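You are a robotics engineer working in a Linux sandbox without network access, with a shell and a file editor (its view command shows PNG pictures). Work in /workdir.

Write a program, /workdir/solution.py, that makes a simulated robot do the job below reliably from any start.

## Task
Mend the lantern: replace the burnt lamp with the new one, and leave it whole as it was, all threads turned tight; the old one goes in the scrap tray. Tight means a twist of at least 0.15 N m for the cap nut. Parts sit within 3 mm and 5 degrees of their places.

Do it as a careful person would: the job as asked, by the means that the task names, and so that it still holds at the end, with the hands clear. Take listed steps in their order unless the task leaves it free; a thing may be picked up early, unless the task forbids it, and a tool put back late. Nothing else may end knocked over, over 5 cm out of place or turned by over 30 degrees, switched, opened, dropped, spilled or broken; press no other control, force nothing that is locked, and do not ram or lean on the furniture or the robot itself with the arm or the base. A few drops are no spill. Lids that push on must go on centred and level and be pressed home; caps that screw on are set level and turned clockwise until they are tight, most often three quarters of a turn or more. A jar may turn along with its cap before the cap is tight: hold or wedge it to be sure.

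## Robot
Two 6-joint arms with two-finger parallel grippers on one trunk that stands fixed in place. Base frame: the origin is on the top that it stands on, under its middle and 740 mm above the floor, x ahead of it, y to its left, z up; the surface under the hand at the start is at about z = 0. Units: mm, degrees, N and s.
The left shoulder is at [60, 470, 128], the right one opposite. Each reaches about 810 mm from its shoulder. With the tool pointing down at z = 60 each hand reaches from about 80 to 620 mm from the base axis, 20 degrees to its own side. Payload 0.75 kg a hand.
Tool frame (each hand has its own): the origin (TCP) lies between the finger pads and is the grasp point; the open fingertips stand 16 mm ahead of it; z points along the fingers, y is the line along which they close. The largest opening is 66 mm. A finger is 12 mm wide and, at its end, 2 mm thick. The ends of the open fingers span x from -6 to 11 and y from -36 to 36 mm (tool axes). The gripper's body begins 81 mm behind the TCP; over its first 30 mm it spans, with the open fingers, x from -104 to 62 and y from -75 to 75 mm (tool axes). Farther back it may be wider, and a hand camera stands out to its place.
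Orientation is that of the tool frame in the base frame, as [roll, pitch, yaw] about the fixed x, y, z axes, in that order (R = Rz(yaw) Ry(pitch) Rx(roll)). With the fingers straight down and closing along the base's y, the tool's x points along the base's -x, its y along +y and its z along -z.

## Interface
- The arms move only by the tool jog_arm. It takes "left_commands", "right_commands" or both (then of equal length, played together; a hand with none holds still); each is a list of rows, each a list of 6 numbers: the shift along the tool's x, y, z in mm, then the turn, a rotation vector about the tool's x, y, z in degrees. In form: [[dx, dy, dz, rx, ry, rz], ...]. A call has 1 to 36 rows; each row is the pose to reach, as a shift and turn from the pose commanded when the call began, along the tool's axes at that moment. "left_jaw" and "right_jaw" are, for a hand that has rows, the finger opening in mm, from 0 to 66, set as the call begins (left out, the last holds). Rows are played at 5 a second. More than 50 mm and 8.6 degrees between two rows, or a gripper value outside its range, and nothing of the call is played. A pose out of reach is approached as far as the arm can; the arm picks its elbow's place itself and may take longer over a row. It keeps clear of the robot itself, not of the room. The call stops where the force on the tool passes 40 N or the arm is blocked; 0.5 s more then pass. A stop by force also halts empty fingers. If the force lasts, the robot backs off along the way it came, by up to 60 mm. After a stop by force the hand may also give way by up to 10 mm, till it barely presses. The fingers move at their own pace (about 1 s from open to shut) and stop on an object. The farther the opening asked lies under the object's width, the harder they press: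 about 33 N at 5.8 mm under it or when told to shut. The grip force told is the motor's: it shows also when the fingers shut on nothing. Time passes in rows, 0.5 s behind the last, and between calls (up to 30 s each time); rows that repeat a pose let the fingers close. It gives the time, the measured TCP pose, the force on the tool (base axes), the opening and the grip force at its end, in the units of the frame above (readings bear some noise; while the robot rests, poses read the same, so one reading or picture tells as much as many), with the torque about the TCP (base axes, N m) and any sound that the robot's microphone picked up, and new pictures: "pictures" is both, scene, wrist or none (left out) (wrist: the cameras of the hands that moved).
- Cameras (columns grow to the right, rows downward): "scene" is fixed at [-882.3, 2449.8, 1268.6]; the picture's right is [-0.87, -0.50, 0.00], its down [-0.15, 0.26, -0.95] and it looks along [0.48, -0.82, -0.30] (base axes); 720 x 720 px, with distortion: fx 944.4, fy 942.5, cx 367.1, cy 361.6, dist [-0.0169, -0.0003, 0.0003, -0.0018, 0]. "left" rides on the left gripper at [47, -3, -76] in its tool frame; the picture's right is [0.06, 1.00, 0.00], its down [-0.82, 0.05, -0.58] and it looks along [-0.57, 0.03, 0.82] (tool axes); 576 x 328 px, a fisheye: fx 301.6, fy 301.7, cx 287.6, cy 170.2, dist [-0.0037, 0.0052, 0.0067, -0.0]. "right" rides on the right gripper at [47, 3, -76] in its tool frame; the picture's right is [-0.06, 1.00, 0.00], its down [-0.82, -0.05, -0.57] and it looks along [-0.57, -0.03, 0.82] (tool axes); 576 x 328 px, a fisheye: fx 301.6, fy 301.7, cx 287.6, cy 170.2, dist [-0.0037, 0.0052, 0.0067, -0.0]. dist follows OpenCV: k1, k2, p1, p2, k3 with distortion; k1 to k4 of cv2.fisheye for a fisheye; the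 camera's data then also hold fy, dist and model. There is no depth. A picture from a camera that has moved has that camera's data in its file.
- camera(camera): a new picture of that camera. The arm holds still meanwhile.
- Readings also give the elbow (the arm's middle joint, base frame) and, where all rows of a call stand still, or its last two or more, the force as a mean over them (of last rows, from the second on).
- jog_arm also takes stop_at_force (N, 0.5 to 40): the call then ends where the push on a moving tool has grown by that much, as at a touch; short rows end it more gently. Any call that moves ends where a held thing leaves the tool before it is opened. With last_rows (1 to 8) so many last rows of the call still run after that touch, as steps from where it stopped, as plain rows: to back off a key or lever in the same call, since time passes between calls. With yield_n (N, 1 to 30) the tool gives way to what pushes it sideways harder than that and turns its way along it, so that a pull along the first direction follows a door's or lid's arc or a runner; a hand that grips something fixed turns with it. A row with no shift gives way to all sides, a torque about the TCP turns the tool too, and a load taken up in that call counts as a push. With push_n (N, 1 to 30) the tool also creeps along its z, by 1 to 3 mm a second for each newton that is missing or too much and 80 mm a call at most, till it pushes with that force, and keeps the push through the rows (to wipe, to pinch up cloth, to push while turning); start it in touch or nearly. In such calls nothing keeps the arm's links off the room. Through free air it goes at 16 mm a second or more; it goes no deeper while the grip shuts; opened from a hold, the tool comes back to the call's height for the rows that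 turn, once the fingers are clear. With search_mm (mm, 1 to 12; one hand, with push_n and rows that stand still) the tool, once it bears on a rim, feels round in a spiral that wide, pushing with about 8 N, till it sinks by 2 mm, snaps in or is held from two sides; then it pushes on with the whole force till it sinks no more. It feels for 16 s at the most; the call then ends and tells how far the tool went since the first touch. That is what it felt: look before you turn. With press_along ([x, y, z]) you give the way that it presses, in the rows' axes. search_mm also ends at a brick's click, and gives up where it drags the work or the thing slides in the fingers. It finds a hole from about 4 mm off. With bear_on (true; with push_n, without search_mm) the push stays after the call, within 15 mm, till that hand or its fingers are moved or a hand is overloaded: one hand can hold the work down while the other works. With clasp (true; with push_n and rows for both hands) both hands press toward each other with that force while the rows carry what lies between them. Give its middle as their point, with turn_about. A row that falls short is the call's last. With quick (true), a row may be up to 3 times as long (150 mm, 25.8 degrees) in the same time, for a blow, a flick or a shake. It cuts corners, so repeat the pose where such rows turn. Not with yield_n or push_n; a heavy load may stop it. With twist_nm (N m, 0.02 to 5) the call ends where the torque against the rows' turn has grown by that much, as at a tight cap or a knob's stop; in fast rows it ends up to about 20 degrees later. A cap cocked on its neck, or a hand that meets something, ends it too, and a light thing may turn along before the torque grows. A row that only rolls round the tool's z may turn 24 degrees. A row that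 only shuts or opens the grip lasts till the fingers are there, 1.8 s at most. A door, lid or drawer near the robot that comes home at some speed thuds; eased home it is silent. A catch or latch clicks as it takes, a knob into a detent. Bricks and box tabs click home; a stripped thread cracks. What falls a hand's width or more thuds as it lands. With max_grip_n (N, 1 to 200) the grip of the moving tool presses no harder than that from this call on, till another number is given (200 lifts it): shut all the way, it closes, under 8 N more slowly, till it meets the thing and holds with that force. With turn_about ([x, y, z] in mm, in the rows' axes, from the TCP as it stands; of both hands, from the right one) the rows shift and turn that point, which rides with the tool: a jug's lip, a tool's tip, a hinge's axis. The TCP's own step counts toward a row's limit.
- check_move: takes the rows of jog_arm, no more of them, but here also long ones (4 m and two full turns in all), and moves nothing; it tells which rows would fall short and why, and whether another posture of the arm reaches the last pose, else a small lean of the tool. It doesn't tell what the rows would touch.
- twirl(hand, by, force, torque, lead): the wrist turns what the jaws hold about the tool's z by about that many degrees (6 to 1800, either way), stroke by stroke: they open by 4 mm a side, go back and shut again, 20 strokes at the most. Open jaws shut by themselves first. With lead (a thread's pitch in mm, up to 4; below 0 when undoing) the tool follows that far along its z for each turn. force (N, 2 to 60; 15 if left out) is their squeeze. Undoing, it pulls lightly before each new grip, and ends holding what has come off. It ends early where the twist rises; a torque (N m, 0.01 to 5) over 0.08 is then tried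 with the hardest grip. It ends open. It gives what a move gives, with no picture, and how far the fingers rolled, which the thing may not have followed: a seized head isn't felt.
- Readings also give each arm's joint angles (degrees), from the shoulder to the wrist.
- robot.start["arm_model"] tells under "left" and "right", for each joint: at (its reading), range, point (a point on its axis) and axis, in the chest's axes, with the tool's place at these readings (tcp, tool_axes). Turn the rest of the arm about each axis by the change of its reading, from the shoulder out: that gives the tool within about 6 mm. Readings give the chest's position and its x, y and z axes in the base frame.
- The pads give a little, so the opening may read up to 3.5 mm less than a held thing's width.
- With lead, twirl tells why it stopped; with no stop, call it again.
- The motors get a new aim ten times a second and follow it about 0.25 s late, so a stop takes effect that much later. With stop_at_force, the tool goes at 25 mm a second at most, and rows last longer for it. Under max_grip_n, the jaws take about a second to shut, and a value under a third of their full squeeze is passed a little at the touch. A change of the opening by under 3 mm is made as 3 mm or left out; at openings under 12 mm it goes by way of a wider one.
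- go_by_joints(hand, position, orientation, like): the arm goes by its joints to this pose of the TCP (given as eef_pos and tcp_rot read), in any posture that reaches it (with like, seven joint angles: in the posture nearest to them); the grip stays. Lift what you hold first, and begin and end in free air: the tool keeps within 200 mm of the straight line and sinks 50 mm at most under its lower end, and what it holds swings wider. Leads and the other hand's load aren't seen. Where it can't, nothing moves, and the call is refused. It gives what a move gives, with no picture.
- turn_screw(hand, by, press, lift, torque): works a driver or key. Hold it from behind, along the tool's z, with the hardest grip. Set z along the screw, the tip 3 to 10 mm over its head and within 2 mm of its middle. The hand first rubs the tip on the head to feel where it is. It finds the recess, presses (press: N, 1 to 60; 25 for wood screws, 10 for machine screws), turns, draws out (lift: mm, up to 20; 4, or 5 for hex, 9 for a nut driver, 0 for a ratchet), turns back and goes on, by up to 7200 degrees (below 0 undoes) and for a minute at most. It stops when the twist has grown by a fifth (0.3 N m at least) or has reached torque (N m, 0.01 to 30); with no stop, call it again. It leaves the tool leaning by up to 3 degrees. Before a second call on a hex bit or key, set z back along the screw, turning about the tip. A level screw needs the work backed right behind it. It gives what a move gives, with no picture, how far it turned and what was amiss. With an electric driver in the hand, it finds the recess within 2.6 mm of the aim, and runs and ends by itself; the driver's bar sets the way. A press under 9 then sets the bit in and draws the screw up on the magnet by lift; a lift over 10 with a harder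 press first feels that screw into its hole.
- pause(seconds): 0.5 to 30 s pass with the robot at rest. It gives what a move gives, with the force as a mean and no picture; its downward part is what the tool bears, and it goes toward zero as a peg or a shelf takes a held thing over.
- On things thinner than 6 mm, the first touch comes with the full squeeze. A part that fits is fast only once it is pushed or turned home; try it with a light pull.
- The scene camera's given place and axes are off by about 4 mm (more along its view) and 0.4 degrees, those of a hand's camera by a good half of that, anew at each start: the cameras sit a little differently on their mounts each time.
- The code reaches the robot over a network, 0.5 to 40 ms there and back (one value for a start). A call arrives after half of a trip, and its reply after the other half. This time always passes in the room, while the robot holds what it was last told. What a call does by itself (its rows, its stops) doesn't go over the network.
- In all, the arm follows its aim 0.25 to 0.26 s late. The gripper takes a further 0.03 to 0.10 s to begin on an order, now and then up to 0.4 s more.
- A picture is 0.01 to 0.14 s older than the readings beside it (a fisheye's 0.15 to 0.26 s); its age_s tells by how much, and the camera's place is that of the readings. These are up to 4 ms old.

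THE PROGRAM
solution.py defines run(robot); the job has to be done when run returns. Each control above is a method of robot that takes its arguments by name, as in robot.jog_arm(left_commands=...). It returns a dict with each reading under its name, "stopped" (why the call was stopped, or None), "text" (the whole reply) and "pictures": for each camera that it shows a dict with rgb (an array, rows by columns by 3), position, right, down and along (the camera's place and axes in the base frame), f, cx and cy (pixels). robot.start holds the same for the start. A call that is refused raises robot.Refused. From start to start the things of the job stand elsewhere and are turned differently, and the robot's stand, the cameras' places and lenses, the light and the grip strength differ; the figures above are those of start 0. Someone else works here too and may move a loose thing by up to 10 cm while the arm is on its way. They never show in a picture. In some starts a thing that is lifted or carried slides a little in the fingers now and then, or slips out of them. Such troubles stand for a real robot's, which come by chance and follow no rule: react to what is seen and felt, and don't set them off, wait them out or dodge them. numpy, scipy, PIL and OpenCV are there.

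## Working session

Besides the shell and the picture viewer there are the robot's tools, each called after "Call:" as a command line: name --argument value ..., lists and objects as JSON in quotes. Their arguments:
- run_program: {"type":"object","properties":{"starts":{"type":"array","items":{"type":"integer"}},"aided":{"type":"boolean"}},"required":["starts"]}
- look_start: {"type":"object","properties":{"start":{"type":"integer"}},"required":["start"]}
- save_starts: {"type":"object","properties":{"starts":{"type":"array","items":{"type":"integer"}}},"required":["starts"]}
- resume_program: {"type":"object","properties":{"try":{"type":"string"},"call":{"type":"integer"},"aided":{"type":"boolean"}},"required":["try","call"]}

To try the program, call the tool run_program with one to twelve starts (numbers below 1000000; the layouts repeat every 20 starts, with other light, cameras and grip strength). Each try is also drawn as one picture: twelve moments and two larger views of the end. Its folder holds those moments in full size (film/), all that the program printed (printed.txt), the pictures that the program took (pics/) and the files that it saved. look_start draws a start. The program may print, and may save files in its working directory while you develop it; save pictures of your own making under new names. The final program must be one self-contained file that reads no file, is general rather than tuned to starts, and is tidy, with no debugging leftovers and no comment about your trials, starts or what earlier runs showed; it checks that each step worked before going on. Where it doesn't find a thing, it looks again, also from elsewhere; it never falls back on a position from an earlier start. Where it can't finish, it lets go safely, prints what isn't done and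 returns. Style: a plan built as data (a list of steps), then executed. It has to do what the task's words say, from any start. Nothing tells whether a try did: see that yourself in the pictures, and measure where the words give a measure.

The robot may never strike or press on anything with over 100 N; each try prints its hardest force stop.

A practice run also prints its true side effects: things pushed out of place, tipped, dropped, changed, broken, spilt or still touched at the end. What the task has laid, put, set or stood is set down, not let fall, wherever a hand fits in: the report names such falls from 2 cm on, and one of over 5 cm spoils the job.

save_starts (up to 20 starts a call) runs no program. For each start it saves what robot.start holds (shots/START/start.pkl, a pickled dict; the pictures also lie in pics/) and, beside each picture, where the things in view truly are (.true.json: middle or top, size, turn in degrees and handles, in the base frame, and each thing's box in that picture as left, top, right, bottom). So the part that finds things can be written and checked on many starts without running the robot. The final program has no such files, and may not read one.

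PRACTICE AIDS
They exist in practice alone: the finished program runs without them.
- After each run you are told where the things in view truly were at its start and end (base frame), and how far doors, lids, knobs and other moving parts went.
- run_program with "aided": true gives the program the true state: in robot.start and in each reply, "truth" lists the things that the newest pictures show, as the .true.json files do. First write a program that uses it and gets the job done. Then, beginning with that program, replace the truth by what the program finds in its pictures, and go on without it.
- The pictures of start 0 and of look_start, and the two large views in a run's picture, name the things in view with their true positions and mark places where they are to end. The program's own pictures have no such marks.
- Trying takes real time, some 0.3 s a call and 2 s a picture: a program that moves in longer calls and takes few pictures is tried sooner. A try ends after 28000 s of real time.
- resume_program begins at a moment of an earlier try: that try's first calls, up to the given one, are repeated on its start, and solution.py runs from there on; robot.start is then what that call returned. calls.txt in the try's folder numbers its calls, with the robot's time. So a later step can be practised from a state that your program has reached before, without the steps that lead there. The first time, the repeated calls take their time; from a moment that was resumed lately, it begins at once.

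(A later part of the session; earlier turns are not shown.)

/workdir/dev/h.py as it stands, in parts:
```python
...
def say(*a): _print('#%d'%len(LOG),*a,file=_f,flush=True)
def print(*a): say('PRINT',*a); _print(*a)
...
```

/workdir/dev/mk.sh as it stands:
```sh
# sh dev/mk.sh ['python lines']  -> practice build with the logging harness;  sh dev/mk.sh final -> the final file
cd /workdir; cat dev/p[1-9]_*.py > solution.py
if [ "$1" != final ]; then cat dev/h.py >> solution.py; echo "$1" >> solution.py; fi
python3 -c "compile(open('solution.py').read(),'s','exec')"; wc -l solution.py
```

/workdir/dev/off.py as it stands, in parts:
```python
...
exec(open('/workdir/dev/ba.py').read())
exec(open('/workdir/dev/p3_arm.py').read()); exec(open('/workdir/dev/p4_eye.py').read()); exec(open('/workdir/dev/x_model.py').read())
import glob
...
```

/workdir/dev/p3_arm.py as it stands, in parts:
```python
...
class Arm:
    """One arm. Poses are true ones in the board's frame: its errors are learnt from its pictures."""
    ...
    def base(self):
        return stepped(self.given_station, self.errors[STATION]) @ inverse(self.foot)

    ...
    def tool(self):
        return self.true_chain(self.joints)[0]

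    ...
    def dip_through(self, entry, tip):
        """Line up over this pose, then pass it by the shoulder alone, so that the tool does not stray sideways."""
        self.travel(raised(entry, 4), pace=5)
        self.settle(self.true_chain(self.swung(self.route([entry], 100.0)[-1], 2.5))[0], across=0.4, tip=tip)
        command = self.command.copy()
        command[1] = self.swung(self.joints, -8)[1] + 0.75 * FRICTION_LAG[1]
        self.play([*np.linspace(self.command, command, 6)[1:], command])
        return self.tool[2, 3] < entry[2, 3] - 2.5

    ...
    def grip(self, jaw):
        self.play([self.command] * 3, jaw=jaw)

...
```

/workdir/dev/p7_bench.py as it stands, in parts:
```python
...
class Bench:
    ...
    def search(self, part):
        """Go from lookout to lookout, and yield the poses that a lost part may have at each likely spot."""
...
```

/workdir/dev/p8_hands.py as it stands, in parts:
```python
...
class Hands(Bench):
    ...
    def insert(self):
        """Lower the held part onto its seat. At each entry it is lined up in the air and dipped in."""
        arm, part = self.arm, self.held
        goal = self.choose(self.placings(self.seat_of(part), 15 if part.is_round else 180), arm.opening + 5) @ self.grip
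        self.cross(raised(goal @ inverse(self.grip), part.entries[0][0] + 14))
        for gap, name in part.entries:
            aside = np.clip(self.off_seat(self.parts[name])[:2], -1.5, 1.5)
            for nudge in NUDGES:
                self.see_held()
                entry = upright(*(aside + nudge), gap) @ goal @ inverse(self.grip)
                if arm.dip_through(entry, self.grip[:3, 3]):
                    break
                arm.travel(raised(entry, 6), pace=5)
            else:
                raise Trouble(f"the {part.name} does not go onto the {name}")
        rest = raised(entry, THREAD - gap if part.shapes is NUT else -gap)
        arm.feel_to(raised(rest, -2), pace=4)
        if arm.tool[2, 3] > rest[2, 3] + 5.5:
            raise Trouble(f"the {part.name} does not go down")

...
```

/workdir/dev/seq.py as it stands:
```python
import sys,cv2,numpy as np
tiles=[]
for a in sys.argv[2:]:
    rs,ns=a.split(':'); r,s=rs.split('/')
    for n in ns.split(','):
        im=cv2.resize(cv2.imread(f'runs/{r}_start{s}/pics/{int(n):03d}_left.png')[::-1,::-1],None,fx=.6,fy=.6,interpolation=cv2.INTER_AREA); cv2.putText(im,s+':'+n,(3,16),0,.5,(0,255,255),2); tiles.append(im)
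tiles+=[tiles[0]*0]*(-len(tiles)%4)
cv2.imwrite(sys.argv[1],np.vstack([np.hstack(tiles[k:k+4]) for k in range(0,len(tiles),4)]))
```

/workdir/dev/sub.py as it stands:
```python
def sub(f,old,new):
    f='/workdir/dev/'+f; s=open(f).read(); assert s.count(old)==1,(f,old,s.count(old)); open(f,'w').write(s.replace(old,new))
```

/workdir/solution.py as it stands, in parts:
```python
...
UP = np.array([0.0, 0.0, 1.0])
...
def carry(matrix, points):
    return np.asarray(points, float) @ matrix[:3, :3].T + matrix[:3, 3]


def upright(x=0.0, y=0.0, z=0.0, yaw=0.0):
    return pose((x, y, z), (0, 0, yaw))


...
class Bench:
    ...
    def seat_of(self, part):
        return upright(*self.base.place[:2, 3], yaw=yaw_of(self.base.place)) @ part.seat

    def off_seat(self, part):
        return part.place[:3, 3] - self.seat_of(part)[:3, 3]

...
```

View /workdir/tmp/a.png

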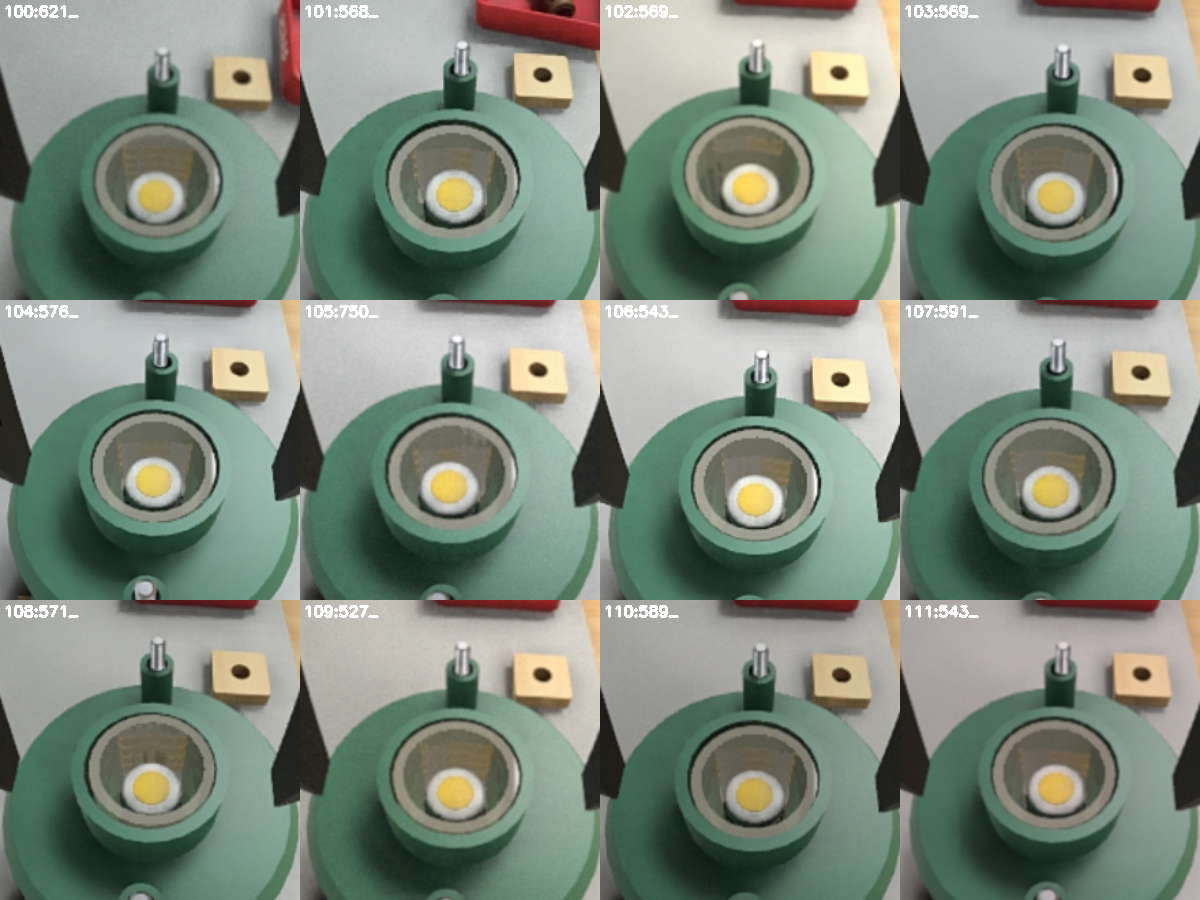

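View /workdir/tmp/b.png

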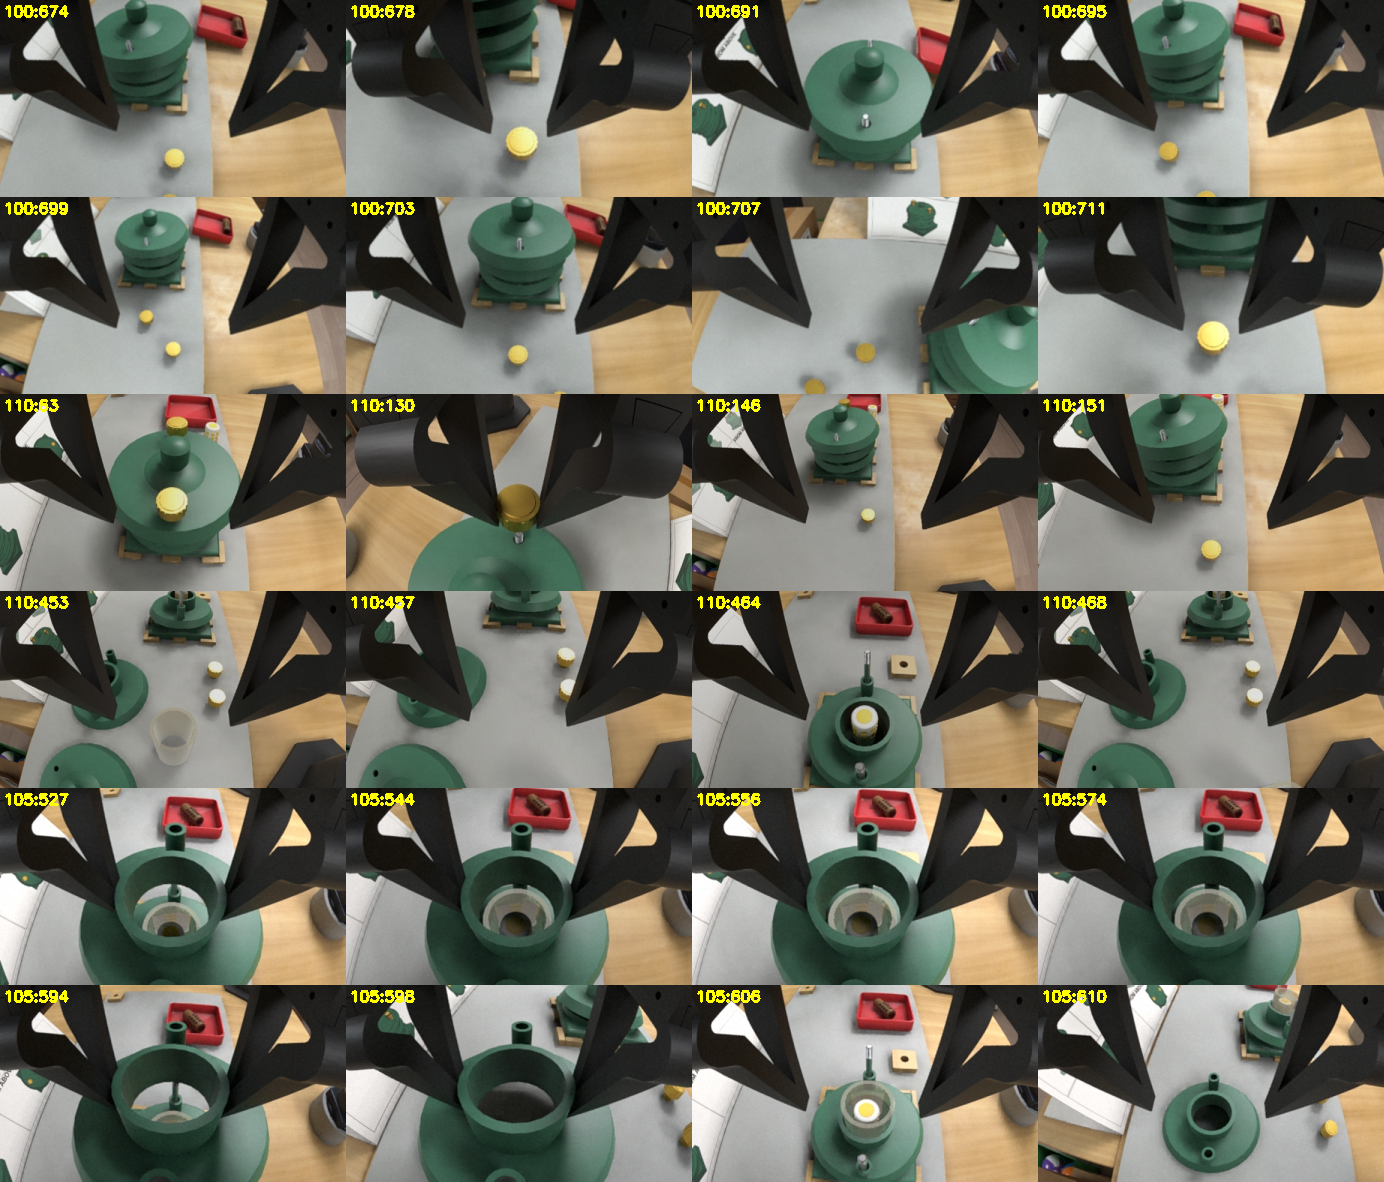

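Call:
run_program --starts '[2112,3113,4114,5115,6116,7117,8118,9119,10120,11121,12122,13123]'

```text
start 2112: the program ran to its end; ended at 1110 s after 763 calls; force stops 0; side effects: none; picture: runs/032_start2112/film.png
truly, at the start (base frame, mm): louvre ring middle [290.0, 110.0, 65.0], turned -90.0 degrees; louvre ring middle [290.0, 110.0, 93.0], turned -90.0 degrees; lantern hood middle [290.0, 110.0, 126.0], turned -90.0 degrees; new lamp middle [235.0, -15.0, 51.0], turned -90.0 degrees; cap nut middle [290.0, 158.0, 126.0], turned -90.0 degrees; cap nut middle [290.0, 62.0, 126.0], turned -90.0 degrees; scrap tray top [265.0, -150.0, 18.0], turned -90.0 degrees; scrap tray middle [265.0, -150.0, 28.0], turned -90.0 degrees; lantern base middle [290.0, 110.0, 70.0], turned -90.0 degrees; lantern repair board middle [350.0, 110.0, 13.0], turned -90.0 degrees; lantern leaflet middle [620.0, 110.0, 133.0], turned -90.0 degrees
truly, at the end (base frame, mm): louvre ring middle [289.0, 111.0, 65.0], turned -90.0 degrees; louvre ring middle [289.0, 111.0, 93.0], turned -90.0 degrees; lantern hood middle [289.0, 112.0, 126.0], turned -90.0 degrees; cap nut middle [289.0, 159.0, 126.0], turned -53.0 degrees; cap nut middle [289.0, 63.0, 126.0], turned -60.0 degrees; burnt lamp middle [268.0, -161.0, 30.0], turned -149.0 degrees; scrap tray top [265.0, -150.0, 18.0], turned -90.0 degrees; lantern base middle [289.0, 111.0, 70.0], turned -90.0 degrees; scrap tray middle [265.0, -150.0, 28.0], turned -90.0 degrees; lantern repair board middle [350.0, 110.0, 13.0], turned -90.0 degrees; lantern leaflet middle [620.0, 110.0, 133.0], turned -90.0 degrees
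The lantern is mended.

start 3113: the program ran to its end; ended at 1246 s after 874 calls; force stops 0; side effects: none; picture: runs/032_start3113/film.png
truly, at the start (base frame, mm): louvre ring middle [290.0, 110.0, 65.0], turned -90.0 degrees; louvre ring middle [290.0, 110.0, 93.0], turned -90.0 degrees; lantern hood middle [290.0, 110.0, 126.0], turned -90.0 degrees; new lamp middle [235.0, -15.0, 51.0], turned -90.0 degrees; cap nut middle [290.0, 158.0, 126.0], turned -90.0 degrees; cap nut middle [290.0, 62.0, 126.0], turned -90.0 degrees; scrap tray top [265.0, -150.0, 18.0], turned -90.0 degrees; lantern base middle [290.0, 110.0, 70.0], turned -90.0 degrees; scrap tray middle [265.0, -150.0, 28.0], turned -90.0 degrees; lantern repair board middle [350.0, 110.0, 13.0], turned -90.0 degrees; lantern leaflet middle [620.0, 110.0, 133.0], turned -90.0 degrees
truly, at the end (base frame, mm): louvre ring middle [289.0, 111.0, 65.0], turned -90.0 degrees; louvre ring middle [289.0, 111.0, 93.0], turned -90.0 degrees; lantern hood middle [289.0, 112.0, 126.0], turned -90.0 degrees; cap nut middle [289.0, 159.0, 126.0], turned -172.0 degrees; cap nut middle [289.0, 63.0, 126.0], turned -139.0 degrees; burnt lamp middle [268.0, -158.0, 30.0], turned -150.0 degrees; scrap tray top [265.0, -150.0, 18.0], turned -90.0 degrees; lantern base middle [289.0, 111.0, 70.0], turned -90.0 degrees; scrap tray middle [265.0, -150.0, 28.0], turned -90.0 degrees; lantern repair board middle [350.0, 110.0, 13.0], turned -90.0 degrees; lantern leaflet middle [620.0, 110.0, 133.0], turned -90.0 degrees
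put the tube back: the tube has been moved
The lantern is mended.

start 4114: the program ran to its end; ended at 1286 s after 880 calls; force stops 0; side effects: none; picture: runs/032_start4114/film.png
truly, at the start (base frame, mm): louvre ring middle [290.0, 110.0, 65.0], turned -90.0 degrees; louvre ring middle [290.0, 110.0, 93.0], turned -90.0 degrees; lantern hood middle [290.0, 110.0, 126.0], turned -90.0 degrees; new lamp middle [235.0, -15.0, 51.0], turned -90.0 degrees; cap nut middle [290.0, 158.0, 126.0], turned -90.0 degrees; cap nut middle [290.0, 62.0, 126.0], turned -90.0 degrees; scrap tray top [265.0, -150.0, 18.0], turned -90.0 degrees; lantern base middle [290.0, 110.0, 70.0], turned -90.0 degrees; lantern repair board middle [350.0, 110.0, 13.0], turned -90.0 degrees; scrap tray middle [265.0, -150.0, 28.0], turned -90.0 degrees; lantern leaflet middle [620.0, 110.0, 133.0], turned -90.0 degrees
truly, at the end (base frame, mm): louvre ring middle [289.0, 110.0, 65.0], turned -90.0 degrees; louvre ring middle [290.0, 110.0, 93.0], turned -90.0 degrees; lantern hood middle [289.0, 112.0, 126.0], turned -90.0 degrees; cap nut middle [289.0, 159.0, 126.0], turned -50.0 degrees; cap nut middle [289.0, 63.0, 126.0], turned -51.0 degrees; burnt lamp middle [268.0, -159.0, 30.0], turned -150.0 degrees; scrap tray top [265.0, -150.0, 18.0], turned -90.0 degrees; lantern base middle [289.0, 111.0, 70.0], turned -90.0 degrees; scrap tray middle [265.0, -150.0, 28.0], turned -90.0 degrees; lantern repair board middle [350.0, 110.0, 13.0], turned -90.0 degrees
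screw the right nut tight: the right nut has been moved
The lantern is mended.

start 5115: the program ran to its end; ended at 1289 s after 903 calls; force stops 0; side effects: none; picture: runs/032_start5115/film.png
truly, at the start (base frame, mm): louvre ring middle [290.0, 110.0, 65.0], turned -90.0 degrees; louvre ring middle [290.0, 110.0, 93.0], turned -90.0 degrees; lantern hood middle [290.0, 110.0, 126.0], turned -90.0 degrees; new lamp middle [235.0, -15.0, 51.0], turned -90.0 degrees; cap nut middle [290.0, 158.0, 126.0], turned -90.0 degrees; cap nut middle [290.0, 62.0, 126.0], turned -90.0 degrees; scrap tray top [265.0, -150.0, 18.0], turned -90.0 degrees; scrap tray middle [265.0, -150.0, 28.0], turned -90.0 degrees; lantern base middle [290.0, 110.0, 70.0], turned -90.0 degrees; lantern repair board middle [350.0, 110.0, 13.0], turned -90.0 degrees; lantern leaflet middle [620.0, 110.0, 133.0], turned -90.0 degrees
truly, at the end (base frame, mm): louvre ring middle [289.0, 110.0, 65.0], turned -91.0 degrees; louvre ring middle [290.0, 110.0, 93.0], turned -90.0 degrees; lantern hood middle [289.0, 111.0, 126.0], turned -90.0 degrees; cap nut middle [290.0, 158.0, 126.0], turned 147.0 degrees; cap nut middle [289.0, 62.0, 126.0], turned -137.0 degrees; burnt lamp middle [271.0, -156.0, 30.0], turned -148.0 degrees; scrap tray top [265.0, -150.0, 18.0], turned -90.0 degrees; lantern base middle [290.0, 110.0, 70.0], turned -90.0 degrees; scrap tray middle [265.0, -150.0, 28.0], turned -90.0 degrees; lantern repair board middle [350.0, 110.0, 13.0], turned -90.0 degrees; lantern leaflet middle [620.0, 110.0, 133.0], turned -90.0 degrees
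put the upper ring back: the left arm stopped: stopped in row 8 (left hand): the force on the tool changed by as much as was asked; the commanded pose now lies on the row's line, as far along as the tool got
The lantern is mended.

start 6116: the program ran to its end; ended at 1391 s after 997 calls; force stops 0; side effects: none; picture: runs/032_start6116/film.png
truly, at the start (base frame, mm): louvre ring middle [290.0, 110.0, 65.0], turned -90.0 degrees; louvre ring middle [290.0, 110.0, 93.0], turned -90.0 degrees; lantern hood middle [290.0, 110.0, 126.0], turned -90.0 degrees; new lamp middle [235.0, -15.0, 51.0], turned -90.0 degrees; cap nut middle [290.0, 158.0, 126.0], turned -90.0 degrees; cap nut middle [290.0, 62.0, 126.0], turned -90.0 degrees; scrap tray top [265.0, -150.0, 18.0], turned -90.0 degrees; lantern base middle [290.0, 110.0, 70.0], turned -90.0 degrees; scrap tray middle [265.0, -150.0, 28.0], turned -90.0 degrees; lantern repair board middle [350.0, 110.0, 13.0], turned -90.0 degrees; lantern leaflet middle [620.0, 110.0, 133.0], turned -90.0 degrees
truly, at the end (base frame, mm): louvre ring middle [290.0, 110.0, 65.0], turned -89.0 degrees; louvre ring middle [290.0, 110.0, 93.0], turned -90.0 degrees; lantern hood middle [290.0, 111.0, 126.0], turned -90.0 degrees; cap nut middle [290.0, 159.0, 126.0], turned -157.0 degrees; cap nut middle [290.0, 63.0, 126.0], turned -179.0 degrees; burnt lamp middle [269.0, -160.0, 30.0], turned -151.0 degrees; scrap tray top [265.0, -150.0, 18.0], turned -90.0 degrees; lantern base middle [290.0, 111.0, 70.0], turned -90.0 degrees; scrap tray middle [265.0, -150.0, 28.0], turned -90.0 degrees; lantern repair board middle [350.0, 110.0, 13.0], turned -90.0 degrees; lantern leaflet middle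 [620.0, 110.0, 133.0], turned -90.0 degrees
put the upper ring back: the upper ring does not go onto the tube
put the upper ring back: the left arm stopped: stopped in row 8 (left hand): the force on the tool changed by as much as was asked; the commanded pose now lies on the row's line, as far along as the tool got
The lantern is mended.

start 7117: the program ran to its end; ended at 1235 s after 861 calls; force stops 0; side effects: none; picture: runs/032_start7117/film.png
truly, at the start (base frame, mm): louvre ring middle [290.0, 110.0, 65.0], turned -90.0 degrees; louvre ring middle [290.0, 110.0, 93.0], turned -90.0 degrees; lantern hood middle [290.0, 110.0, 126.0], turned -90.0 degrees; new lamp middle [235.0, -15.0, 51.0], turned -90.0 degrees; cap nut middle [290.0, 158.0, 126.0], turned -90.0 degrees; cap nut middle [290.0, 62.0, 126.0], turned -90.0 degrees; scrap tray top [265.0, -150.0, 18.0], turned -90.0 degrees; scrap tray middle [265.0, -150.0, 28.0], turned -90.0 degrees; lantern base middle [290.0, 110.0, 70.0], turned -90.0 degrees; lantern repair board middle [350.0, 110.0, 13.0], turned -90.0 degrees; lantern leaflet middle [620.0, 110.0, 133.0], turned -90.0 degrees
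truly, at the end (base frame, mm): louvre ring middle [290.0, 110.0, 65.0], turned -90.0 degrees; louvre ring middle [290.0, 110.0, 93.0], turned -90.0 degrees; lantern hood middle [289.0, 110.0, 126.0], turned -90.0 degrees; cap nut middle [290.0, 158.0, 126.0], turned -173.0 degrees; cap nut middle [289.0, 62.0, 126.0], turned -168.0 degrees; burnt lamp middle [268.0, -157.0, 30.0], turned -148.0 degrees; scrap tray top [265.0, -150.0, 18.0], turned -90.0 degrees; lantern base middle [290.0, 110.0, 70.0], turned -90.0 degrees; scrap tray middle [265.0, -150.0, 28.0], turned -90.0 degrees; lantern repair board middle [350.0, 110.0, 13.0], turned -90.0 degrees; lantern leaflet middle [620.0, 110.0, 133.0], turned -90.0 degrees
put the upper ring back: the left arm stopped: stopped in row 8 (left hand): the force on the tool changed by as much as was asked; the commanded pose now lies on the row's line, as far along as the tool got
The lantern is mended.

start 8118: the program ran to its end; ended at 1249 s after 861 calls; force stops 0; side effects: none; picture: runs/032_start8118/film.png
truly, at the start (base frame, mm): louvre ring middle [290.0, 110.0, 65.0], turned -90.0 degrees; louvre ring middle [290.0, 110.0, 93.0], turned -90.0 degrees; lantern hood middle [290.0, 110.0, 126.0], turned -90.0 degrees; new lamp middle [235.0, -15.0, 51.0], turned -90.0 degrees; cap nut middle [290.0, 158.0, 126.0], turned -90.0 degrees; cap nut middle [290.0, 62.0, 126.0], turned -90.0 degrees; scrap tray top [265.0, -150.0, 18.0], turned -90.0 degrees; scrap tray middle [265.0, -150.0, 28.0], turned -90.0 degrees; lantern base middle [290.0, 110.0, 70.0], turned -90.0 degrees; lantern repair board middle [350.0, 110.0, 13.0], turned -90.0 degrees; lantern leaflet middle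 [620.0, 110.0, 133.0], turned -90.0 degrees
truly, at the end (base frame, mm): louvre ring middle [289.0, 111.0, 65.0], turned -90.0 degrees; louvre ring middle [290.0, 110.0, 93.0], turned -90.0 degrees; lantern hood middle [289.0, 111.0, 126.0], turned -90.0 degrees; cap nut middle [289.0, 159.0, 126.0], turned -141.0 degrees; burnt lamp middle [270.0, -159.0, 30.0], turned -150.0 degrees; scrap tray top [265.0, -150.0, 18.0], turned -90.0 degrees; lantern base middle [289.0, 111.0, 70.0], turned -90.0 degrees; scrap tray middle [265.0, -150.0, 28.0], turned -90.0 degrees; lantern repair board middle [350.0, 110.0, 13.0], turned -90.0 degrees; lantern leaflet middle [620.0, 110.0, 133.0], turned -90.0 degrees
screw the left nut tight: the left nut has been moved
The lantern is mended.

start 9119: the program ran to its end; ended at 1192 s after 828 calls; force stops 0; side effects: none; picture: runs/032_start9119/film.png
truly, at the start (base frame, mm): louvre ring middle [290.0, 110.0, 65.0], turned -90.0 degrees; louvre ring middle [290.0, 110.0, 93.0], turned -90.0 degrees; lantern hood middle [290.0, 110.0, 126.0], turned -90.0 degrees; new lamp middle [235.0, -15.0, 51.0], turned -90.0 degrees; cap nut middle [290.0, 158.0, 126.0], turned -90.0 degrees; cap nut middle [290.0, 62.0, 126.0], turned -90.0 degrees; scrap tray top [265.0, -150.0, 18.0], turned -90.0 degrees; scrap tray middle [265.0, -150.0, 28.0], turned -90.0 degrees; lantern base middle [290.0, 110.0, 70.0], turned -90.0 degrees; lantern repair board middle [350.0, 110.0, 13.0], turned -90.0 degrees; lantern leaflet middle [620.0, 110.0, 133.0], turned -90.0 degrees
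truly, at the end (base frame, mm): louvre ring middle [289.0, 111.0, 65.0], turned -90.0 degrees; louvre ring middle [289.0, 111.0, 93.0], turned -90.0 degrees; lantern hood middle [289.0, 111.0, 126.0], turned -90.0 degrees; cap nut middle [290.0, 158.0, 126.0], turned -142.0 degrees; cap nut middle [289.0, 62.0, 126.0], turned -155.0 degrees; burnt lamp middle [267.0, -157.0, 30.0], turned -148.0 degrees; scrap tray top [265.0, -150.0, 18.0], turned -90.0 degrees; lantern base middle [290.0, 110.0, 70.0], turned -90.0 degrees; scrap tray middle [265.0, -150.0, 28.0], turned -90.0 degrees; lantern repair board middle [350.0, 110.0, 13.0], turned -90.0 degrees; lantern leaflet middle [620.0, 110.0, 133.0], turned -90.0 degrees
put the upper ring back: the left arm stopped: stopped in row 16 (left hand): the held thing left the tool; the commanded pose is now the measured one
put the upper ring back: the left arm stopped: stopped in row 5 (left hand): the held thing left the tool; the commanded pose is now the measured one
The lantern is mended.

start 10120: the program ran to its end; ended at 1246 s after 875 calls; force stops 0; side effects: none; picture: runs/032_start10120/film.png
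truly, at the start (base frame, mm): louvre ring middle [290.0, 110.0, 65.0], turned -90.0 degrees; louvre ring middle [290.0, 110.0, 93.0], turned -90.0 degrees; lantern hood middle [290.0, 110.0, 126.0], turned -90.0 degrees; new lamp middle [235.0, -15.0, 51.0], turned -90.0 degrees; cap nut middle [290.0, 158.0, 126.0], turned -90.0 degrees; cap nut middle [290.0, 62.0, 126.0], turned -90.0 degrees; scrap tray top [148.0, -47.0, 13.0], turned 82.0 degrees; lantern base middle [290.0, 110.0, 70.0], turned -90.0 degrees; lantern repair board middle [350.0, 110.0, 13.0], turned -90.0 degrees; scrap tray middle [146.0, -47.0, 23.0], turned 82.0 degrees; lantern leaflet middle [624.0, 51.0, 133.0], turned -89.0 degrees
truly, at the end (base frame, mm): louvre ring middle [289.0, 111.0, 65.0], turned -90.0 degrees; louvre ring middle [289.0, 111.0, 93.0], turned -90.0 degrees; lantern hood middle [289.0, 111.0, 126.0], turned -90.0 degrees; cap nut middle [289.0, 158.0, 126.0], turned -157.0 degrees; cap nut middle [289.0, 62.0, 126.0], turned -58.0 degrees; burnt lamp middle [104.0, -47.0, 18.0], turned -10.0 degrees; scrap tray top [146.0, -47.0, 13.0], turned 83.0 degrees; lantern base middle [289.0, 110.0, 70.0], turned -90.0 degrees; lantern repair board middle [350.0, 110.0, 13.0], turned -90.0 degrees; scrap tray middle [145.0, -47.0, 22.0], turned 83.0 degrees
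put the hood back: the left arm stopped: stopped in row 9 (left hand): the held thing left the tool; the commanded pose is now the measured one
The lantern is mended.

start 11121: the program ran to its end; ended at 1142 s after 763 calls; force stops 0; side effects: none; picture: runs/032_start11121/film.png
truly, at the start (base frame, mm): louvre ring middle [290.0, 110.0, 65.0], turned -90.0 degrees; louvre ring middle [290.0, 110.0, 93.0], turned -90.0 degrees; lantern hood middle [290.0, 110.0, 126.0], turned -90.0 degrees; new lamp middle [235.0, -15.0, 51.0], turned -90.0 degrees; cap nut middle [290.0, 158.0, 126.0], turned -90.0 degrees; cap nut middle [290.0, 62.0, 126.0], turned -90.0 degrees; scrap tray top [221.0, -114.0, 18.0], turned 80.0 degrees; lantern base middle [290.0, 110.0, 70.0], turned -90.0 degrees; lantern repair board middle [350.0, 110.0, 13.0], turned -90.0 degrees; scrap tray middle [221.0, -114.0, 28.0], turned 80.0 degrees; lantern leaflet middle [620.0, 110.0, 133.0], turned -90.0 degrees
truly, at the end (base frame, mm): louvre ring middle [290.0, 111.0, 65.0], turned -90.0 degrees; louvre ring middle [290.0, 110.0, 93.0], turned -90.0 degrees; lantern hood middle [289.0, 112.0, 126.0], turned -90.0 degrees; cap nut middle [289.0, 159.0, 126.0], turned -92.0 degrees; cap nut middle [289.0, 63.0, 126.0], turned -87.0 degrees; burnt lamp middle [222.0, -123.0, 30.0], turned -166.0 degrees; scrap tray top [221.0, -114.0, 18.0], turned 80.0 degrees; lantern base middle [289.0, 111.0, 70.0], turned -90.0 degrees; lantern repair board middle [350.0, 110.0, 13.0], turned -90.0 degrees; scrap tray middle [221.0, -114.0, 28.0], turned 80.0 degrees; lantern leaflet middle [620.0, 110.0, 133.0], turned -90.0 degrees
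The lantern is mended.

start 12122: the program ran to its end; ended at 1205 s after 849 calls; force stops 0; side effects: none; picture: runs/032_start12122/film.png
truly, at the start (base frame, mm): louvre ring middle [290.0, 110.0, 65.0], turned -90.0 degrees; louvre ring middle [290.0, 110.0, 93.0], turned -90.0 degrees; lantern hood middle [290.0, 110.0, 126.0], turned -90.0 degrees; new lamp middle [235.0, -15.0, 51.0], turned -90.0 degrees; cap nut middle [290.0, 158.0, 126.0], turned -90.0 degrees; cap nut middle [290.0, 62.0, 126.0], turned -90.0 degrees; scrap tray top [265.0, -150.0, 18.0], turned -90.0 degrees; scrap tray middle [265.0, -150.0, 28.0], turned -90.0 degrees; lantern base middle [290.0, 110.0, 70.0], turned -90.0 degrees; lantern repair board middle [350.0, 110.0, 13.0], turned -90.0 degrees; lantern leaflet middle [622.0, 86.0, 133.0], turned -90.0 degrees
truly, at the end (base frame, mm): louvre ring middle [290.0, 111.0, 65.0], turned -90.0 degrees; louvre ring middle [290.0, 110.0, 93.0], turned -90.0 degrees; lantern hood middle [289.0, 111.0, 126.0], turned -91.0 degrees; cap nut middle [289.0, 159.0, 126.0], turned -159.0 degrees; cap nut middle [289.0, 63.0, 126.0], turned -141.0 degrees; burnt lamp middle [269.0, -159.0, 30.0], turned -149.0 degrees; scrap tray top [265.0, -150.0, 18.0], turned -90.0 degrees; lantern base middle [289.0, 111.0, 70.0], turned -90.0 degrees; scrap tray middle [265.0, -150.0, 28.0], turned -90.0 degrees; lantern repair board middle [350.0, 110.0, 13.0], turned -90.0 degrees
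put the upper ring back: the left arm stopped: stopped in row 8 (left hand): the force on the tool changed by as much as was asked; the commanded pose now lies on the row's line, as far along as the tool got
The lantern is mended.

start 13123: the program ran to its end; ended at 1241 s after 863 calls; force stops 0; side effects: none; picture: runs/032_start13123/film.png
truly, at the start (base frame, mm): louvre ring middle [290.0, 60.0, 65.0], turned -90.0 degrees; louvre ring middle [290.0, 60.0, 93.0], turned -90.0 degrees; lantern hood middle [290.0, 60.0, 126.0], turned -90.0 degrees; new lamp middle [235.0, -65.0, 51.0], turned -90.0 degrees; cap nut middle [290.0, 108.0, 126.0], turned -90.0 degrees; cap nut middle [290.0, 12.0, 126.0], turned -90.0 degrees; scrap tray top [265.0, -200.0, 18.0], turned -90.0 degrees; lantern base middle [290.0, 60.0, 70.0], turned -90.0 degrees; scrap tray middle [265.0, -200.0, 28.0], turned -90.0 degrees; lantern repair board middle [350.0, 60.0, 13.0], turned -90.0 degrees; lantern leaflet middle [620.0, 60.0, 133.0], turned -90.0 degrees
truly, at the end (base frame, mm): louvre ring middle [290.0, 61.0, 65.0], turned -90.0 degrees; louvre ring middle [290.0, 61.0, 93.0], turned -90.0 degrees; lantern hood middle [290.0, 61.0, 126.0], turned -90.0 degrees; cap nut middle [290.0, 109.0, 126.0], turned -160.0 degrees; cap nut middle [289.0, 13.0, 126.0], turned -134.0 degrees; burnt lamp middle [267.0, -210.0, 30.0], turned -148.0 degrees; scrap tray top [265.0, -200.0, 18.0], turned -90.0 degrees; lantern base middle [289.0, 61.0, 70.0], turned -90.0 degrees; scrap tray middle [265.0, -200.0, 28.0], turned -90.0 degrees; lantern repair board middle [350.0, 60.0, 13.0], turned -90.0 degrees; lantern leaflet middle [620.0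, 60.0, 133.0], turned -90.0 degrees
The lantern is mended.
```

```bash
cd /workdir; python3 - <<'E'
import cv2,numpy as np,glob
a=cv2.imread('runs/032_start8118/film.png')[600:,:640]
fs=sorted(glob.glob('runs/032_start8118/pics/*_left.png'),key=lambda f:int(f.split('/')[-1].split('_')[0]))
b=cv2.imread(fs[-2])[::-1,::-1]; b=cv2.resize(b,(702,400))
cv2.imwrite('tmp/b.png',np.hstack([a,b]))
E
for s in 5115 7117 12122 6116; do echo == $s; ls runs/032_start$s/pics | grep png | sed 's/_left.png//; s/_right.png/r/' | sort -n | awk '$1>440 && $1<800' | tr '\n' ' '; echo; done; grep -l "force on the tool changed" runs/0{26,28,29,30}_*/dbg.txt; grep -A1 -B2 "force on the tool changed" runs/0{29,30}_*/dbg.txt | cut -c6-210 | head -40
```

```text
== 5115
448 451 455 459 469 473 489 502 505 509 513 521 525 537 543 560 570 578 592 612 616 624 629 633 640 644 658 670 673 677 681 689 693 717 720 724 728 736 740 
== 7117
442 446 455 470 473 477 481 490 494 509 517 531 536 541 556 560 569 573 577 584 588 600 621 624 628 633 644 648 672 675 679 683 690 694 793 796 
== 12122
443 460 478 481 485 490 502 506 523 535 539 548 552 556 565 569 579 596 615 618 622 626 640 644 664 667 671 675 682 687 779 782 786 790 
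== 6116
442 461 464 468 472 483 487 500 511 523 532 538 544 554 572 587 594 611 615 623 627 631 638 642 657 675 686 696 700 708 713 717 725 729 741 765 768 772 776 784 788 
runs/028_start27/dbg.txt
runs/029_start37/dbg.txt
029_start37/dbg.txt-#656 settle 10 [-0.3 -0.5 -1.8 -0.1 -0.3  0.1]
029_start37/dbg.txt-#657 dip_through l t 987.8 [ -0.2  -1.3 133.7   0.1  -0.5 -89.7] F [-3.9, 7.6, 8.6] Tz -0.02 w 54.0 26.5 q6 -31
029_start37/dbg.txt:#658    >> jog_arm stopped in row 9 (left hand): the force on the tool changed by as much as was asked; the commanded pose now lies on the row's line, as far along as the tool got
029_start37/dbg.txt:#658 PRINT put the upper ring back: the left arm stopped: stopped in row 9 (left hand): the force on the tool changed by as much as was asked; the commanded pose now lies on the row's l
029_start37/dbg.txt-#659 ease_to l t 991.1 [ -0.4  -2.2 128.4  -0.6   0.9 -90. ] F [-2.4, 4.1, -3.9] Tz -0.09 w 54.0 27.8 q6 -31
```

View /workdir/tmp/b.png

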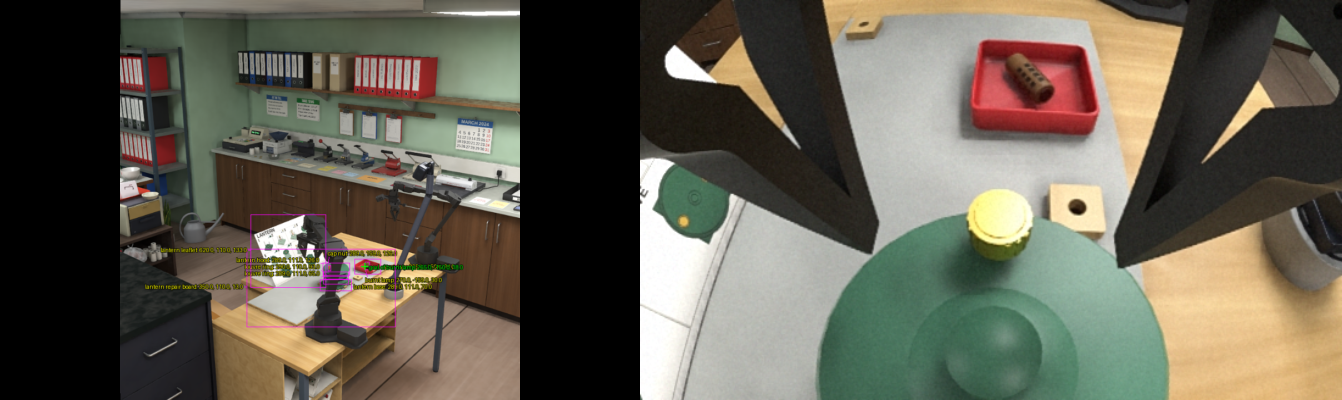

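```bash
cd /workdir && cat > dev/dipstat.py <<'E'
import glob,re,sys,numpy as np,collections
R=collections.defaultdict(list)
for d in sorted(sum([glob.glob(f'runs/{r}_*') for r in sys.argv[1:]],[])):
    L=open(d+'/dbg.txt').read().split('\n'); step=''
    for i,l in enumerate(L):
        if 'STEP' in l or '====' in l: step=l
        if ' dip_through ' in l:
            v=lambda l:(np.array(re.search(r'\[(.*?)\]',l)[1].split(),float),eval(re.search(r'F (\[.*?\])',l)[1]))
            p,F=v(l); nx=[m for m in L[i+1:i+4] if ' travel ' in m or ' ease_to ' in m]
            if not nx: continue
            q,_=v(nx[0]); k=[n for n in ('lamp','tube','ring','hood','nut') if n in step]
            if not k: continue
            k=k[0]+('2' if (k[0]=='ring' and p[2]<141) or (k[0]=='tube' and p[2]<135) else '')
            R[k].append((p[2],F[2],'stop' if 'changed' in L[i+1] else 'in' if q[2]<p[2] else 'out',d[5:]))
for k,r in R.items():
    for o in ('in','out','stop'):
        a=np.array([x[:2] for x in r if x[2]==o])
        if len(a): print(k,o,len(a),'z',np.percentile(a[:,0],[0,10,50,90,100]).round(1),'Fz',np.percentile(a[:,1],[0,10,50,90,100]).round(1))
print(sorted([(round(x[0],1),x[1],x[2]) for x in R['ring2'] if x[2]!='out'])[-22:])
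E
grep -m3 -n -i "put the upper" runs/030_start32/dbg.txt | cut -c1-120; python3 dev/dipstat.py 026 028 029 030 | sed 's/np.float64//g'
```

```text
659:#634 === STEP 12 put the upper ring back real 1488 cpu 51
lamp in 46 z [ 99.6 100.8 102.4 105.8 107.5] Fz [-1.3 -0.6  1.6  4.8 10.1]
lamp out 25 z [101.3 105.2 106.1 107.1 107.2] Fz [ 3.4  5.5  8.3 10.9 13.9]
tube2 in 42 z [113.3 114.7 116.2 118.3 121.4] Fz [-1.3 -0.6  1.4  2.5  3.2]
tube2 out 9 z [119.1 121.1 123.2 128.1 131.9] Fz [ 2.6  6.6  9.8 11.7 12.4]
ring2 in 43 z [124.1 126.7 129.9 131.6 140. ] Fz [-2.5 -0.7  0.9  3.2 19.9]
ring2 out 59 z [136.4 136.8 137.5 138.6 138.9] Fz [ 6.4  8.9 10.6 13.5 17.7]
ring2 stop 1 z [133.7 133.7 133.7 133.7 133.7] Fz [8.6 8.6 8.6 8.6 8.6]
hood in 41 z [142.8 144.6 146.2 149.8 154.6] Fz [-4.  -2.1 -0.2  1.9  3. ]
hood out 1 z [154.7 154.7 154.7 154.7 154.7] Fz [8.7 8.7 8.7 8.7 8.7]
nut in 33 z [143.6 143.7 144.6 146.  156.1] Fz [-0.9  2.6  4.6  6.7  9.1]
nut out 48 z [143.  143.7 144.4 145.5 149.9] Fz [ 0.4  2.6  4.6  7.6 11.8]
tube out 1 z [151.4 151.4 151.4 151.4 151.4] Fz [9.1 9.1 9.1 9.1 9.1]
ring in 1 z [142.1 142.1 142.1 142.1 142.1] Fz [13.5 13.5 13.5 13.5 13.5]
ring out 57 z [141.  144.8 150.1 152.1 152.4] Fz [ 3.8  5.9  8.  11.8 16.8]
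[((129.9), 0.1, 'in'), ((130.1), 1.4, 'in'), ((130.3), 0.4, 'in'), ((130.6), 0.5, 'in'), ((130.6), 2.6, 'in'), ((130.7), -0.4, 'in'), ((130.7), -0.1, 'in'), ((130.7), 0.4, 'in'), ((130.7), 2.6, 'in'), ((130.9), 2.1, 'in'), ((131.0), -0.1, 'in'), ((131.0), 3.2, 'in'), ((131.1), 2.0, 'in'), ((131.1), 3.0, 'in'), ((131.2), 0.1, 'in'), ((131.4), 2.7, 'in'), ((131.7), 3.4, 'in'), ((132.9), 3.0, 'in'), ((133.7), 8.6, 'stop'), ((134.0), 2.1, 'in'), ((137.0), 11.5, 'in'), ((140.0), 19.9, 'in')]
```

```bash
cd /workdir && python3 dev/seq.py tmp/b.png 032/7117:494,509,517,531 032/12122:490,502,506,523 032/5115:525,537,543,592
```

```text
(no output)
```

View /workdir/tmp/b.png

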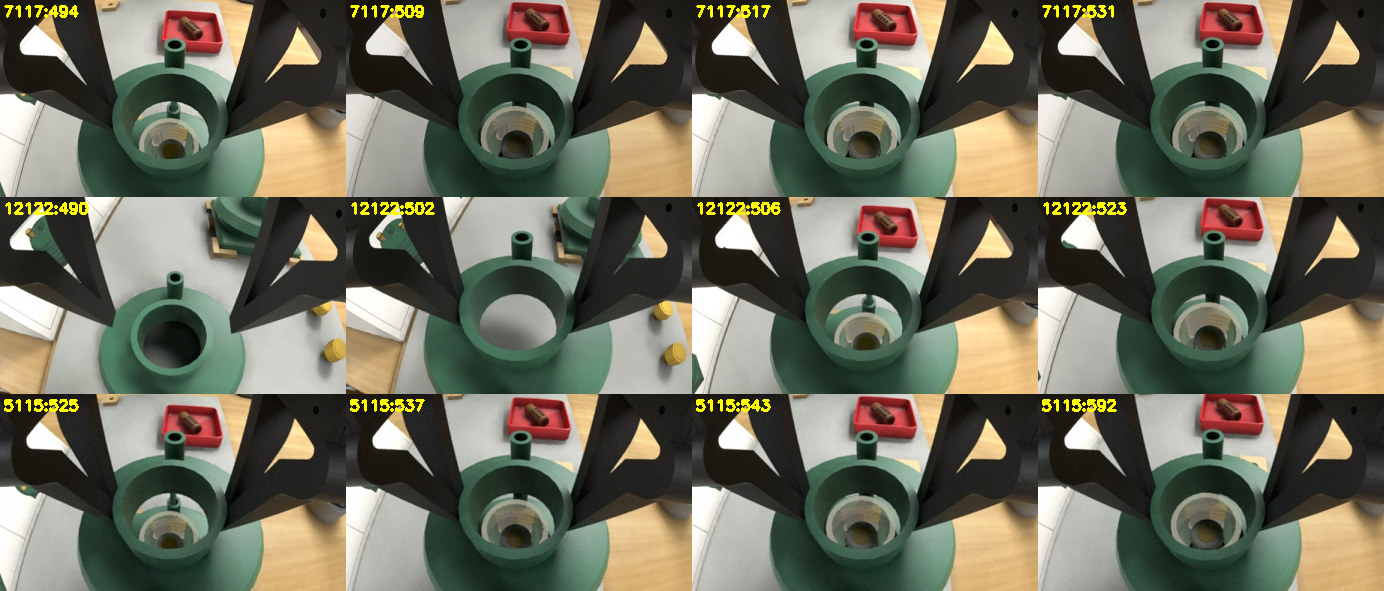

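```bash
cd /workdir && sed -n '80,140p' dev/h.py | cut -c1-260; grep -E "^#6(2[0-9]|[3-6][0-9]) .*(grip \[|dip_through)" runs/029_start37/dbg.txt | cut -c1-130
```

```text
def lay(job,name,rng):
    """Practice: set a part down gently on its side somewhere near, then forget where it is."""
    part=job.parts[name]; job.find(part); origin=part.middle[:2]
    def take(*slants):
        job.grips=lambda p,h=0: job.rated([p.place@g for s in slants for g in p.side_grips(s)])
        try: job.lift(part)
        finally: del job.grips
    def put(centre,radius,tries):
        o=job.obstacles(); o=o[o[:,2]>MAT+1,:2]
        for _ in range(tries):
            xy=centre+rng.uniform(-radius,radius,2); P=upright(*xy,MAT)@part.lying(rng.uniform(0,360)); pts=carry(P,part.points[::5])[:,:2]
            if pts[:,0].min()<-100 or pts[:,0].max()>215 or length(o[:,None]-pts).min()<8 or any(length(xy-q.place[:2,3])<q.radius for q in job.parts.values() if q is not part and q.place is not None): continue
            T=job.best_of(job.placings(P,15),min(66,job.arm.opening+11))
            if T is not None: P=T@job.grip; job.set_down(T); part.place=P; say('LAID',name,xy,'top toward %.0f'%np.degrees(np.arctan2(P[1,2],P[0,2]))); return True
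    take(55)
    if not put(origin,90,3):
        if not put(np.array((140,60)),30,100): raise Trouble('TEST no spot')
        job.find(part); take(90,80)
        if not put(origin,90,200): raise Trouble('TEST no spot')
    if name=='new lamp' and rng.random()<.6: say('PASS ON'); job.pass_on(part); say('PASSED')
    else: part.place,part.last_seen=None,origin
def run(robot):
    rng=np.random.default_rng(int(robot.start['pictures']['left']['rgb'].sum())); todo=rng.choice([10,11,14],LAYS,replace=False)
    robot=Spy(robot)
    try:
        job=resumed(robot,*RESUME) if RESUME else Job(robot)
        for number,step in enumerate(PLAN[:UPTO]):
            if RESUME and number<RESUME[1]: continue
            say('=== STEP',number,step[0],'real %.0f cpu %.0f'%(time.time()-_t0,time.process_time())); STATES.append({**snapshot(job),'step':number})
            if number in todo:
                try: lay(job,step[2],rng)
                except Trouble as e: print('TEST lay:',e); carry_out(job,robot,'TEST',Job.recover)
            if not carry_out(job,robot,*step): carry_out(job,robot,'let go safely',Job.stand_back); print('Not done from',number); break
        else: print('done')
        say('=== END real %.0f cpu %.0f'%(time.time()-_t0,time.process_time()))
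    except Exception: say(traceback.format_exc()); _print(traceback.format_exc()[-500:])
    finally:
        for n,x in (('log',LOG),('shots',SHOTS),('states',STATES)): pickle.dump(x,open(n+'.pkl','wb'))
#628    grip [  2.4   0.1  -0.6   0.2  -0.  -89.9]
#632    grip [  2.4   0.2  -0.6   0.2  -0.  -89.9]
#643 dip_through l t 970.5 [ -0.2  -1.2 143.    0.4  -1.2 -89.8] F [-1.8, 4.5, -0.9] Tz -0.02 w 54.0 27.2 q6 -31
#645    grip [  2.4   0.2  -0.6   0.1  -0.  -89.9]
#657 dip_through l t 987.8 [ -0.2  -1.3 133.7   0.1  -0.5 -89.7] F [-3.9, 7.6, 8.6] Tz -0.02 w 54.0 26.5 q6 -31
#662    grip [  5.5   0.2  -6.   -6.   -0.3 -90. ]
#666    grip [  5.4   0.2  -5.9  -5.9  -0.3 -90. ]
```

```bash
cd /workdir && python3 - <<'E'
exec(open('/workdir/dev/sub.py').read())
sub('p3_arm.py','''        """Line up over this pose, then pass it by the shoulder alone, so that the tool does not stray sideways."""''',
'''        """Line up over this pose, then pass it by the shoulder alone, so as not to stray; gives the depth reached."""''')
sub('p3_arm.py','return self.tool[2, 3] < entry[2, 3] - 2.5','return entry[2, 3] - self.tool[2, 3]')
sub('p8_hands.py','''                if arm.dip_through(entry, self.grip[:3, 3]):
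''','''                depth = arm.dip_through(entry, self.grip[:3, 3])
                caught = gap > 12 and arm.upward_force > 5.5  # on one side, so that it tips in the fingers
                if depth > (5.5 if caught else 2.5):
''')
E
cat > dev/x_loop.py <<'E'
VAR=[0]; _ft=Arm.feel_to; JOB=[None]
def feel_to(arm,target,pace):
    job=JOB[0]
    if job and job.held and job.held.name=='tube' and VAR[0]:
        P=target@job.grip; aim=job.seat_of(job.held)[:2,3]+0.3*job.off_seat(job.parts['lower ring'])[:2]
        say('CENTRING'); arm.dip_through(upright(*(aim-P[:2,3]),6)@target,job.grip[:3,3])
    else: _ft(arm,target,pace)
Arm.feel_to=feel_to
def variant(job,v): JOB[0]=job; VAR[0]=v; say('VARIANT',v)
def report(job): say('OFFSETS',*[job.off_seat(job.parts[n])[:2] for n in ('tube','lower ring')],carry(job.parts['tube'].place,70*UP)[:2]-job.base.place[:2,3])
PLAN=PLAN[:9]+sum([[('variant',variant,k%2),PLAN[11],('report',report),PLAN[12],('report',report),PLAN[7],PLAN[8]] for k in range(6)],[])[:-2]
E
sh dev/mk.sh "$(cat dev/x_loop.py)"; python3 dev/dry.py | cut -c1-40
```

```text
1945 solution.py
The lantern is mended.
0 [452, 801.2000000000054, 81] 9 -90/0/9
The lantern is mended.
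3 [450, 799.8000000000052, 81] 9 -90/0/9
The lantern is mended.
3 [450, 800.8000000000052, 81] 11 -90/0/
The lantern is mended.
1 [452, 801.0000000000055, 81] 9 -90/0/9
```

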